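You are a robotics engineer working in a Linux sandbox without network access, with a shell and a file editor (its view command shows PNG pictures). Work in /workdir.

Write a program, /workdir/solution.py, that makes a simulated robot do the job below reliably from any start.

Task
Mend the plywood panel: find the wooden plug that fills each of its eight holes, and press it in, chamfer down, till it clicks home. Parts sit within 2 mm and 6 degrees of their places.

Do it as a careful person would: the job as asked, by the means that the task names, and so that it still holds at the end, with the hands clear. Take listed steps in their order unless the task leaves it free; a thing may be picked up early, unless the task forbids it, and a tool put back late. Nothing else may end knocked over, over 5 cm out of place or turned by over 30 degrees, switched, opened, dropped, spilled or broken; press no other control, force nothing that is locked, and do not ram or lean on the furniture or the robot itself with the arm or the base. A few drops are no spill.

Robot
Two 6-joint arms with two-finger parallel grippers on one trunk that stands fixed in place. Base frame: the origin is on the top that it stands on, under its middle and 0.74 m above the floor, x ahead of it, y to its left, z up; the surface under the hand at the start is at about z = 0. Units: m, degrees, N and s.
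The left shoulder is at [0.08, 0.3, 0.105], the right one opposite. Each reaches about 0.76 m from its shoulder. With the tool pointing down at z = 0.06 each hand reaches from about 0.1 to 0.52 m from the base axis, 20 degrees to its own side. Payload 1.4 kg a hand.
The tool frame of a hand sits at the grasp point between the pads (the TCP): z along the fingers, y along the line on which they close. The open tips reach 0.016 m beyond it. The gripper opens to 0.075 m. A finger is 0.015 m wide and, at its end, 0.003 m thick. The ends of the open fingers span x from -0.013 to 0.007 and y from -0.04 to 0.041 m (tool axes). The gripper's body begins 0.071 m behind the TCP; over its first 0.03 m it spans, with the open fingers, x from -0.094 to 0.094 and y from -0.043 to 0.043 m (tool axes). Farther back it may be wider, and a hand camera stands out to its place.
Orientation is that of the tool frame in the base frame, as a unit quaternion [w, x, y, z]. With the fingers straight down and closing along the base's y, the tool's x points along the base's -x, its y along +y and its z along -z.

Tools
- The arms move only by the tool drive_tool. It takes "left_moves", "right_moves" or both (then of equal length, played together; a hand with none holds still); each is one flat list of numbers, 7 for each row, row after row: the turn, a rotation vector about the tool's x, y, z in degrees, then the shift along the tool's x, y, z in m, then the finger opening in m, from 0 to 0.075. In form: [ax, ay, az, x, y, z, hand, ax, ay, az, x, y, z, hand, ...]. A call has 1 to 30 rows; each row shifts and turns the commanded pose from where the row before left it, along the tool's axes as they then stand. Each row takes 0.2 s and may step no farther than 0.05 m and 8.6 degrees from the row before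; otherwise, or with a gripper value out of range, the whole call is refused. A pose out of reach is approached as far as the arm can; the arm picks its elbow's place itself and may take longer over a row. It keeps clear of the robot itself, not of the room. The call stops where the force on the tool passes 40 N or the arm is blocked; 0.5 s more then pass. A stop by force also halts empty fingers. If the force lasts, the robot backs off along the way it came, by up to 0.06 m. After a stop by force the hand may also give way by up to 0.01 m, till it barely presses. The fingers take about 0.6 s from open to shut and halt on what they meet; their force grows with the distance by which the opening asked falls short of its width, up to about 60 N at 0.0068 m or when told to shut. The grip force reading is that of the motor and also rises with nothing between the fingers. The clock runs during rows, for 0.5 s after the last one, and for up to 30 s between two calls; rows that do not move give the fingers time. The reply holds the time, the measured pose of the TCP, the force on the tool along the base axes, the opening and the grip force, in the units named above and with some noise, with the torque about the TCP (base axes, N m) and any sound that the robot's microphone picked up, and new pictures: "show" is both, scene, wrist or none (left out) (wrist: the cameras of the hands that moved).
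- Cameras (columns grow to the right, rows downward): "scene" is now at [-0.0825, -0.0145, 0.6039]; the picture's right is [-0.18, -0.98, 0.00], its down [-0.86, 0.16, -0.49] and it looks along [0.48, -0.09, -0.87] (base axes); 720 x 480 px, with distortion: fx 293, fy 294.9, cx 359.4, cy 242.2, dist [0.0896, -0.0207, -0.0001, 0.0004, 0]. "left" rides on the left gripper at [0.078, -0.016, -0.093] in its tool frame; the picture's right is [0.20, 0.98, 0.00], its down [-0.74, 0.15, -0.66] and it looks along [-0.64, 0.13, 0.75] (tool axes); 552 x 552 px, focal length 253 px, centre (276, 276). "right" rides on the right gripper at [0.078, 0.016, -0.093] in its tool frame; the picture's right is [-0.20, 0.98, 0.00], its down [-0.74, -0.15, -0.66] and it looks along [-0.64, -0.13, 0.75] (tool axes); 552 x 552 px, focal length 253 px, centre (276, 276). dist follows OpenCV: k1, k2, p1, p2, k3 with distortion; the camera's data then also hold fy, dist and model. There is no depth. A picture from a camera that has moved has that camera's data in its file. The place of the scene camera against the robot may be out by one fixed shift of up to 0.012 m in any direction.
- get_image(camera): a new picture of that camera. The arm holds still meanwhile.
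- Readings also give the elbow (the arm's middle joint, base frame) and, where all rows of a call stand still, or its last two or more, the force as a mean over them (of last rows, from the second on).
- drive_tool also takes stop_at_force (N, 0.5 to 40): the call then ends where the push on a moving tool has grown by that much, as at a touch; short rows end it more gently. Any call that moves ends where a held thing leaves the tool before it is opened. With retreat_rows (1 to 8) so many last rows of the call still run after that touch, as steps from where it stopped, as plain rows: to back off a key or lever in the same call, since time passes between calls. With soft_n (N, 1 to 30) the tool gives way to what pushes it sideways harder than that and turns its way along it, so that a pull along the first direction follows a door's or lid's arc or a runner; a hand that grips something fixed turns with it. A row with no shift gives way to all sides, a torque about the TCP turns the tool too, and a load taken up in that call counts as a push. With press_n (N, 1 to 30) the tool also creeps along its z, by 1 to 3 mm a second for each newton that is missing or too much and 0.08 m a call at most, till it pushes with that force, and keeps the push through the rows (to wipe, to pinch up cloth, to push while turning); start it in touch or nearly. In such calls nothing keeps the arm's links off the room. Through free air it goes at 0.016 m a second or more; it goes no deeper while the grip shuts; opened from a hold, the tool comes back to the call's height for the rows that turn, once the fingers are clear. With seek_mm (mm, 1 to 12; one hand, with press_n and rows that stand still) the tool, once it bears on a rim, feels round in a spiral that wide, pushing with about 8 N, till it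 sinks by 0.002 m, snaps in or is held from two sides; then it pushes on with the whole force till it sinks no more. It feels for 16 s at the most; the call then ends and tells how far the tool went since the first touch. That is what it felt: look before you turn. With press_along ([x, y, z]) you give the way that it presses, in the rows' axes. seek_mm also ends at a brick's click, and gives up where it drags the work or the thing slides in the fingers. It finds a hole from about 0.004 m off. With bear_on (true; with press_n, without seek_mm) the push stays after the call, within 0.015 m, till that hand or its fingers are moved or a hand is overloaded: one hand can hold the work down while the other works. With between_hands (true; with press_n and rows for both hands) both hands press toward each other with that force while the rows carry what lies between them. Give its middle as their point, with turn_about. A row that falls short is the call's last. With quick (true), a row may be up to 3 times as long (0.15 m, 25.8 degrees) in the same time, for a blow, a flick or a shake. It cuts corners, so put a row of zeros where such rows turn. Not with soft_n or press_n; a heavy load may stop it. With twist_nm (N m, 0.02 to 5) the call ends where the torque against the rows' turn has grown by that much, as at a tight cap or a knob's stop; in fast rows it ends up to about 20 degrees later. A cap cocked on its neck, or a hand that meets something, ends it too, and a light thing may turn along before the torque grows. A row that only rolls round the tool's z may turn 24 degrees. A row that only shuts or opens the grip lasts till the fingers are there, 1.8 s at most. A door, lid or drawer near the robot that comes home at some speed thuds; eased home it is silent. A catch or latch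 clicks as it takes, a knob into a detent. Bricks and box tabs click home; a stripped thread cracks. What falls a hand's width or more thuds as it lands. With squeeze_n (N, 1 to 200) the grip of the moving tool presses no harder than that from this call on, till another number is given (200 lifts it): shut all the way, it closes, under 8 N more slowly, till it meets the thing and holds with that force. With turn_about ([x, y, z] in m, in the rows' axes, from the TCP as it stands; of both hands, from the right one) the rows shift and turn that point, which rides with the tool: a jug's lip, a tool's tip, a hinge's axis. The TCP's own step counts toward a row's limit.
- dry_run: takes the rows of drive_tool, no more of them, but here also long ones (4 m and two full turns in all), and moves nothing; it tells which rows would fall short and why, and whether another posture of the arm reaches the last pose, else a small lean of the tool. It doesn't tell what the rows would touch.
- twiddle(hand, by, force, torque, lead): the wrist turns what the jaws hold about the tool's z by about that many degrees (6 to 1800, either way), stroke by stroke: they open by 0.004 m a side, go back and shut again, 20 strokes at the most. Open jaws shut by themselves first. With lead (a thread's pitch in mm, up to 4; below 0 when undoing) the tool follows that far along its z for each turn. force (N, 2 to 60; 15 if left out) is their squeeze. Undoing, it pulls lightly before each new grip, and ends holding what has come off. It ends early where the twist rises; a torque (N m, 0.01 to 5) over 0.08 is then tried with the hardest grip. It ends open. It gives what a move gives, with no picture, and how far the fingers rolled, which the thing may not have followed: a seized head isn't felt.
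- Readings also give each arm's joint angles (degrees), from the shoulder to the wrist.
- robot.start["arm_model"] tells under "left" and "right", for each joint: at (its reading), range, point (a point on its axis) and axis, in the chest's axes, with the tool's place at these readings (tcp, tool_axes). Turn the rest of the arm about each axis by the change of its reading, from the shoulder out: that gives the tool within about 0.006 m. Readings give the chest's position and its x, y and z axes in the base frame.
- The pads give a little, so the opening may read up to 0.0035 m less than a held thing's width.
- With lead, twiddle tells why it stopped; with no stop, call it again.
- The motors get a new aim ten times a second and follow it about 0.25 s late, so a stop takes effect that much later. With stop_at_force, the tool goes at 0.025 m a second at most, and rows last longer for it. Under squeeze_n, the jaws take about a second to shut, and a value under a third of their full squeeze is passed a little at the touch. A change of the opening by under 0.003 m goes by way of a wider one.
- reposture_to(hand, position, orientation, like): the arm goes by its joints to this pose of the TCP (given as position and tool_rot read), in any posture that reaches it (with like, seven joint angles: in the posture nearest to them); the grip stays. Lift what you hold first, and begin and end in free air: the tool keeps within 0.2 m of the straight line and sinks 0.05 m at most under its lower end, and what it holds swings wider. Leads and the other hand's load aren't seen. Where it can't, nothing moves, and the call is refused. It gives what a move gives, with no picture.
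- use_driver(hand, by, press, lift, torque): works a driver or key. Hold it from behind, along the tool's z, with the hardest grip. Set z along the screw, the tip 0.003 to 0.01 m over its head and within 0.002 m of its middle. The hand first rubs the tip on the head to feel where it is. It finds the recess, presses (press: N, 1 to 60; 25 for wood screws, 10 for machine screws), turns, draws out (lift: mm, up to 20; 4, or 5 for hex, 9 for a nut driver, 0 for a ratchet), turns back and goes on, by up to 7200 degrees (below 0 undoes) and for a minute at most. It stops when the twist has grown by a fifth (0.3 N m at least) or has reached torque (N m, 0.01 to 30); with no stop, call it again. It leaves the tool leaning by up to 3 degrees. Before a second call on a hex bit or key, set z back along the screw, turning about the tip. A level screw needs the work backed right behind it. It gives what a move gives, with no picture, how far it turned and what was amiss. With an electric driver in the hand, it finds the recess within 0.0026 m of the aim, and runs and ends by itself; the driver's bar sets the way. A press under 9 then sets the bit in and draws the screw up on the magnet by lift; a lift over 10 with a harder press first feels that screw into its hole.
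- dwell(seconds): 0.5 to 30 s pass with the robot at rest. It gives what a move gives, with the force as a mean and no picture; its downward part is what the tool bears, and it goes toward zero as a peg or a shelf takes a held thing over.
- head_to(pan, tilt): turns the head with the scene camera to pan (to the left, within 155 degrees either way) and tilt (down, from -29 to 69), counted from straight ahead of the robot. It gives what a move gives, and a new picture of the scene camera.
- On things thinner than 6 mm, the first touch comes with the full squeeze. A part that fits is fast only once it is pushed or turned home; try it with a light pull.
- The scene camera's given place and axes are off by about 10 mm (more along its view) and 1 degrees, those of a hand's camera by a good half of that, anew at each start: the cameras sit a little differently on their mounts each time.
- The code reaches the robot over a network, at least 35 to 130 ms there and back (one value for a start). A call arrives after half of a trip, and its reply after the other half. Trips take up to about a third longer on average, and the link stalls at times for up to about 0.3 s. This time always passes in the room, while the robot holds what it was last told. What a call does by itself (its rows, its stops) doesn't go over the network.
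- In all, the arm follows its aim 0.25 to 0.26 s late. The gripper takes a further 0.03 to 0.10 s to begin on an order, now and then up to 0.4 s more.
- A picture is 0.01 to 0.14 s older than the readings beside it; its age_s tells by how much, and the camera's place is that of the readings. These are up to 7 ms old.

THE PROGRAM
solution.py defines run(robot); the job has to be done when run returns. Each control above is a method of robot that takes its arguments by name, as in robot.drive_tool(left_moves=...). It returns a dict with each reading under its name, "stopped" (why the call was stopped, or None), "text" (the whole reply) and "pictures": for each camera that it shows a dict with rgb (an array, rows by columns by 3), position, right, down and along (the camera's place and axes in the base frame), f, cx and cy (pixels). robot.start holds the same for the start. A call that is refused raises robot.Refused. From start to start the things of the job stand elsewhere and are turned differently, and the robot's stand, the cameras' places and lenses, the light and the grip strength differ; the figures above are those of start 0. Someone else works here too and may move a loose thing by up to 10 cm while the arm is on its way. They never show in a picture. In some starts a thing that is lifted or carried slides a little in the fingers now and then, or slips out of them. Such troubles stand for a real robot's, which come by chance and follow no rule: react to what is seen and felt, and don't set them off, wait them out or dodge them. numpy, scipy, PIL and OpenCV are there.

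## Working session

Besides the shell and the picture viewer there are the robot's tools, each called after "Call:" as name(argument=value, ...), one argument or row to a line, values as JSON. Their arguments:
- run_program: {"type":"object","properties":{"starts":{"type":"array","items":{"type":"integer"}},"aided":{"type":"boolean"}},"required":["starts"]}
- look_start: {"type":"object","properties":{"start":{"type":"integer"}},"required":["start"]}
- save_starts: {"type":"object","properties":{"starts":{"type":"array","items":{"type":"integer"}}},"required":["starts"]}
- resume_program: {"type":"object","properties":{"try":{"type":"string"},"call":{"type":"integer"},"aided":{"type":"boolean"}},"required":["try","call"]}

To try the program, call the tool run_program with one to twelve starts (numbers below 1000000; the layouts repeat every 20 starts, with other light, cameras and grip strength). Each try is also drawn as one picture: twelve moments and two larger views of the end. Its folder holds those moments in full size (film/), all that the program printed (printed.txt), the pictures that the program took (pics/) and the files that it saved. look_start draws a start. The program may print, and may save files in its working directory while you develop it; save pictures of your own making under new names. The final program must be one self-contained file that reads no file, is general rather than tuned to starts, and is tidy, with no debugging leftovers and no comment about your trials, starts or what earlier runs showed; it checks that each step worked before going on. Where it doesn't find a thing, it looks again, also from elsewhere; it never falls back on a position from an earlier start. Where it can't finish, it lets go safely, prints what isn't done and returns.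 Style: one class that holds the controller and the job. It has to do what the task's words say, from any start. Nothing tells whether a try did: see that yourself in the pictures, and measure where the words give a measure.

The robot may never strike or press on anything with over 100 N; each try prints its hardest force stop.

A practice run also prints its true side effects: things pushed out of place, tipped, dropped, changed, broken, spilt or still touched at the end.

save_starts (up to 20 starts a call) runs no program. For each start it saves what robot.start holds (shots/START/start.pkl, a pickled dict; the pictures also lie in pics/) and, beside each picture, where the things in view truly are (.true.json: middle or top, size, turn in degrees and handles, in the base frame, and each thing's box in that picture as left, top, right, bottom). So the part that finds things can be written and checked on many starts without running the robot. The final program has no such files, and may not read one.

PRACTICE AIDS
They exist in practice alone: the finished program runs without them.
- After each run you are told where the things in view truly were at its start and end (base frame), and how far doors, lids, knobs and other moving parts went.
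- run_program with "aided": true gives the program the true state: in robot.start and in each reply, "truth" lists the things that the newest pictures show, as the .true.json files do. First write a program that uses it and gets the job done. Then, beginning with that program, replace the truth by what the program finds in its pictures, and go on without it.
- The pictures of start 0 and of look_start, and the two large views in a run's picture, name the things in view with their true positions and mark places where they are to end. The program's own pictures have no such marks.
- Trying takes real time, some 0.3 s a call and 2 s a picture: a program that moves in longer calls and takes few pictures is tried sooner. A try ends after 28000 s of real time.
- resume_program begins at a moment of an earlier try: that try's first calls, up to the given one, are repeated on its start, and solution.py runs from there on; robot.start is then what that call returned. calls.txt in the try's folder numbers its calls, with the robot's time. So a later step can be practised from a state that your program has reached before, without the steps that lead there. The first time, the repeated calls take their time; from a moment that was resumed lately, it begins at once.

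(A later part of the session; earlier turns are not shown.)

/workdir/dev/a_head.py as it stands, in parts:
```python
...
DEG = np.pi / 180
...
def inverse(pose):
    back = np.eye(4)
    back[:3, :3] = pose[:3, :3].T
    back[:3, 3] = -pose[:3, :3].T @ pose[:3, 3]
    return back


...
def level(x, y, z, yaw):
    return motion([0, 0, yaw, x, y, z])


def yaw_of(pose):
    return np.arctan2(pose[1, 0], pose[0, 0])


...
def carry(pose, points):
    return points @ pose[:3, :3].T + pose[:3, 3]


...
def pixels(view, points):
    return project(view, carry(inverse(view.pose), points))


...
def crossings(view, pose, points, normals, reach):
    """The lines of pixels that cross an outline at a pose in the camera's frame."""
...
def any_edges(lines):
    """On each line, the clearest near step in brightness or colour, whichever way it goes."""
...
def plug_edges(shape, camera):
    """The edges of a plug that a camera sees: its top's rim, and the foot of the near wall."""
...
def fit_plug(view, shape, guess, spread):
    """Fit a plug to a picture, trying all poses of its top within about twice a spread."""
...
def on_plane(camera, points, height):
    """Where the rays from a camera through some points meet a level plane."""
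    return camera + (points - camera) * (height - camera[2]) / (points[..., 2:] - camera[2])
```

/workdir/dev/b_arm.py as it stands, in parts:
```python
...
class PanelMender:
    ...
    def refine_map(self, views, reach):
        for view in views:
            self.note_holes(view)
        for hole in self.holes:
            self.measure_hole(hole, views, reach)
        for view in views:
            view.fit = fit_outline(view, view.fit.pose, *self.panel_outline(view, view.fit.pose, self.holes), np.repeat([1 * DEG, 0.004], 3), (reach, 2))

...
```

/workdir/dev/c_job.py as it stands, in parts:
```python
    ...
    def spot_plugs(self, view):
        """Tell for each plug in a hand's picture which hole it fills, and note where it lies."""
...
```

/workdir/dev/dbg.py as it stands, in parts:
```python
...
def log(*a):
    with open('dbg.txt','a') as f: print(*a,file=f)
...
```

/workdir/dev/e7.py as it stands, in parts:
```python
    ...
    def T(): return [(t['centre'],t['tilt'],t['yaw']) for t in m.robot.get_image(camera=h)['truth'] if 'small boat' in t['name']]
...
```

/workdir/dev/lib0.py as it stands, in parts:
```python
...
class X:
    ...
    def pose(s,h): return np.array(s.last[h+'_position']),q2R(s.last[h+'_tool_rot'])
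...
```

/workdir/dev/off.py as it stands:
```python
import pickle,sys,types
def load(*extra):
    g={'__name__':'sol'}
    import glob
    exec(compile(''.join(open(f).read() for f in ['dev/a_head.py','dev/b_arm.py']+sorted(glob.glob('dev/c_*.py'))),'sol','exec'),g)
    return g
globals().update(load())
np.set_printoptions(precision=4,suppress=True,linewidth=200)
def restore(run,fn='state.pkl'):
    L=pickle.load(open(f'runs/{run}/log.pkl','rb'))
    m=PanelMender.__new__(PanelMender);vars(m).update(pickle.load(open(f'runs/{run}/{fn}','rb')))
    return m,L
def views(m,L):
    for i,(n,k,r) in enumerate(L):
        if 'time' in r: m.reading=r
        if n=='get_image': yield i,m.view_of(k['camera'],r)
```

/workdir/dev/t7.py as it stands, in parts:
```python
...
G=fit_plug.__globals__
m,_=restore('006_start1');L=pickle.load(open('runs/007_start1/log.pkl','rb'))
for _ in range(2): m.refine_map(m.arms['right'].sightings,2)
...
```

View /workdir/z.png

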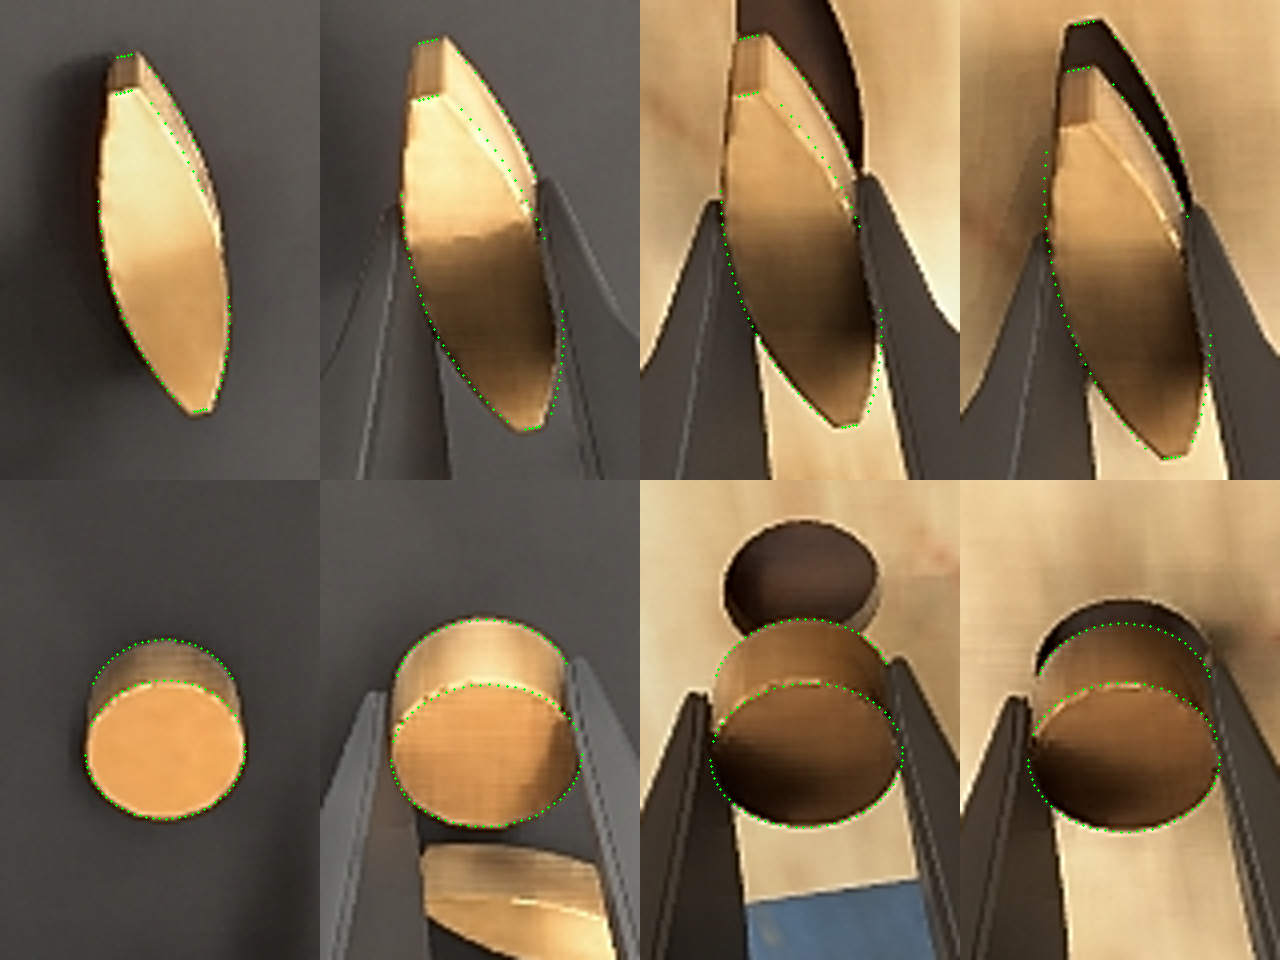

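```bash
cd /workdir && cat > dev/t9.py <<'E'
import sys,time;sys.path.insert(0,'dev')
from off import *
G=fit_plug.__globals__;G['CHAMFER']=0.003
m,_=restore('006_start1');L=pickle.load(open('runs/007_start1/log.pkl','rb'))
for _ in range(2): m.refine_map(m.arms['right'].sightings,2)
V=dict(views(m,L))
nom={0:(20,20),1:(40,40),2:(25,25),3:(82,28),4:(46,20),5:(58,18),6:(30,30),7:(62,30)}
obs=[]
for i,v in V.items():
    if v.opening<0.07: continue
    for k in m.spot_plugs(v):
        j=[x is k for x in m.holes].index(True);obs.append([i,j,k.plug.copy()]);print(i,j,k.plug[:3,3]*1e3)
def model(j,pose,v,P):
    sh=Record(kind=m.holes[j].kind,length=nom[j][0]*1e-3,width=nom[j][1]*1e-3)
    pts,n=plug_edges(sh,(inverse(pose)@v.pose)[:3,3]);cam=(inverse(pose)@v.pose)[:3,3]
    foot=pts[:,2]<0;near=(((cam-pts)*n).sum(1)>0)&~foot;far=~foot&~near
    return pts,n,far,near,foot
P=np.zeros(4)  # far inset, near inset, foot inset, foot raise
def adj(pts,n,far,near,foot,P): return pts-n*(far*P[0]+near*P[1]+foot*P[2])[:,None]*1e-3+np.outer(foot*P[3]*1e-3,[0,0,1])
poses={j:p for i,j,p in obs};ids=sorted(poses);vs=sorted({i for i,j,p in obs})
X=np.r_[P,0,np.zeros(3*len(obs))]
def pose_of(X,a): p=obs[a][2];return level(p[0,3]+X[5+3*a]*1e-3,p[1,3]+X[6+3*a]*1e-3,0.02+X[4]*1e-3,yaw_of(p)+X[7+3*a]*DEG)
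for a,(i,j,p) in enumerate(obs):
    c=V[i].pose[:3,3];q=on_plane(c,p[:3,3],0.02);X[5+3*a:7+3*a]=(q-p[:3,3])[:2]*1e3
for it in range(4):
    D=[]
    for a,(i,j,p) in enumerate(obs):
        v=V[i];pose=pose_of(X,a);mo=model(j,pose,v,X);li=crossings(v,inverse(v.pose)@pose,adj(*mo,X),mo[1],2);e,f=any_edges(li);D.append((mo,e,f,li.across))
    def res(X,split=False):
        out=[((pixels(V[obs[a][0]],carry(pose_of(X,a),adj(*mo,X)))-e)*ac).sum(1)[f] for a,(mo,e,f,ac) in enumerate(D)]
        return out if split else np.concatenate(out+[X[7::3]*0.01])
    s=least_squares(res,X,loss='cauchy',f_scale=0.4);X=s.x;print(X[:5],np.median(np.abs(s.fun)),np.sqrt(np.diag(np.linalg.inv(s.jac.T@s.jac)))[:5]*0.3)
for a,r in enumerate(res(X,True)):
    mo,e,f,ac=D[a];print(obs[a][:2],pose_of(X,a)[:2,3]*1e3,[round(float(np.median(r[c[f]])),2) for c in mo[2:]])
E
python dev/t9.py
```

```text
2 2 [154.848   27.6044  19.728 ]
2 5 [228.7102  47.0098  19.4178]
30 5 [228.7361  47.1336  17.6227]
30 0 [233.0025 135.9953  19.8194]
54 7 [157.5927 123.4589  18.8635]
[ 0.3169  0.0479  0.2428 -0.7177 -0.3265] 0.13258717238283477 [0.0425 0.0736 0.0877 0.1388 0.2324]
[ 0.3089  0.0433  0.2143 -0.6813 -0.3541] 0.12819997358722934 [0.0425 0.0733 0.0855 0.1352 0.2303]
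[ 0.3093  0.0392  0.2171 -0.6932 -0.3633] 0.12651927669613977 [0.0426 0.0743 0.0883 0.1385 0.2303]
[ 0.3076  0.0431  0.2136 -0.6813 -0.3633] 0.12532615920698248 [0.0425 0.0732 0.0851 0.1345 0.2301]
[2, 2] [155.073   27.6103] [0.03, 0.09, -0.04]
[2, 5] [228.6952  46.9417] [-0.07, -0.15, 0.08]
[30, 5] [228.3428  46.3401] [0.04, -0.05, 0.06]
[30, 0] [233.1519 136.4642] [-0.02, 0.03, -0.01]
[54, 7] [157.6065 123.0652] [-0.02, 0.14, -0.01]
```

```bash
cd /workdir && grep settle runs/007_start1/dbg.txt | head -20; python -c "
import pickle
L=pickle.load(open('runs/006_start1/log.pkl','rb'))
for i,(n,k,r) in enumerate(L[:6]):
    if 'time' in r: print(i,n,r['time'],r['left_position'],r['right_position'],r['head pan, tilt'],r['stopped'])
L=pickle.load(open('runs/002_start0/log.pkl','rb'))
for i,(n,k,r) in enumerate(L):
    if r.get('stopped') or 'reach' in r['text']: print(i,n,r['stopped'],[l for l in r['text'].split('\n') if not l.startswith(('left_','right_','time','chest','head'))])
print(L[0][2]['arm_model']['right'])
"; ls shots | head -30; ls shots/3 shots/3/pics
```

```text
    settle [ 0.19  0.13 -0.03  1.7  -1.17  1.97]
    settle [-0.22 -0.28 -0.04 -0.3   1.06 -2.22]
    settle [ 0.19  0.13 -0.03  0.95 -0.26  1.29]
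    settle [ 0.09  0.    0.08 -0.22  0.14 -0.6 ]
    settle [ 0.2  -0.03  0.26 -0.22 -0.83  2.17]
    settle [-0.04 -0.11  0.09  0.2   0.07 -0.15]
    settle [ 0.   -0.07  0.41  0.88  0.63  0.62]
    settle [ 0.09 -0.16 -0.16 -0.22  0.46 -1.56]
    settle [ 0.08  0.26 -0.25  0.45  0.87  2.39]
    settle [ 0.11  0.   -0.    0.28  0.65 -0.43]
    settle [-0.18  0.28 -0.04  0.45  0.61  1.96]
    settle [ 0.06  0.03 -0.04  0.1   0.06 -1.21]
    settle [ 0.14 -0.05 -0.04 -0.13 -0.24 -1.04]
    settle [ 0.14 -0.05 -0.04 -0.05 -0.27 -0.74]
    m.move(h,shift(0,0,0.012)@G,opening=k.width+0.02);m.settle(h,shift(0,0,0.012)@G,0.001,2)
0 start 0.0 [0.397, 0.2964, 0.1299] [0.3941, -0.2968, 0.1266] [-24.6, 65.4] None
1 drive_tool 2.7 [0.397, 0.2961, 0.1299] [0.3958, -0.2805, 0.1487] [-24.6, 65.4] None
3 drive_tool 6.2 [0.397, 0.2961, 0.1299] [0.3855, -0.1945, 0.131] [-24.6, 65.4] None
5 drive_tool 8.3 [0.397, 0.2961, 0.1299] [0.3159, -0.1708, 0.0859] [-24.6, 65.4] None
0
1
10
11
12
13
14
15
16
17
18
19
2
3
4
5
6
7
8
9
shots/3:
pics
start.pkl

shots/3/pics:
000_left.json
000_left.png
000_left.true.json
000_right.json
000_right.png
000_right.true.json
000_scene.json
000_scene.png
000_scene.true.jsonTraceback (most recent call last):
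  File "<string>", line 7, in <module>
    for i,(n,k,r) in enumerate(L):
          ^^^^^^^
ValueError: not enough values to unpack (expected 3, got 2)
```

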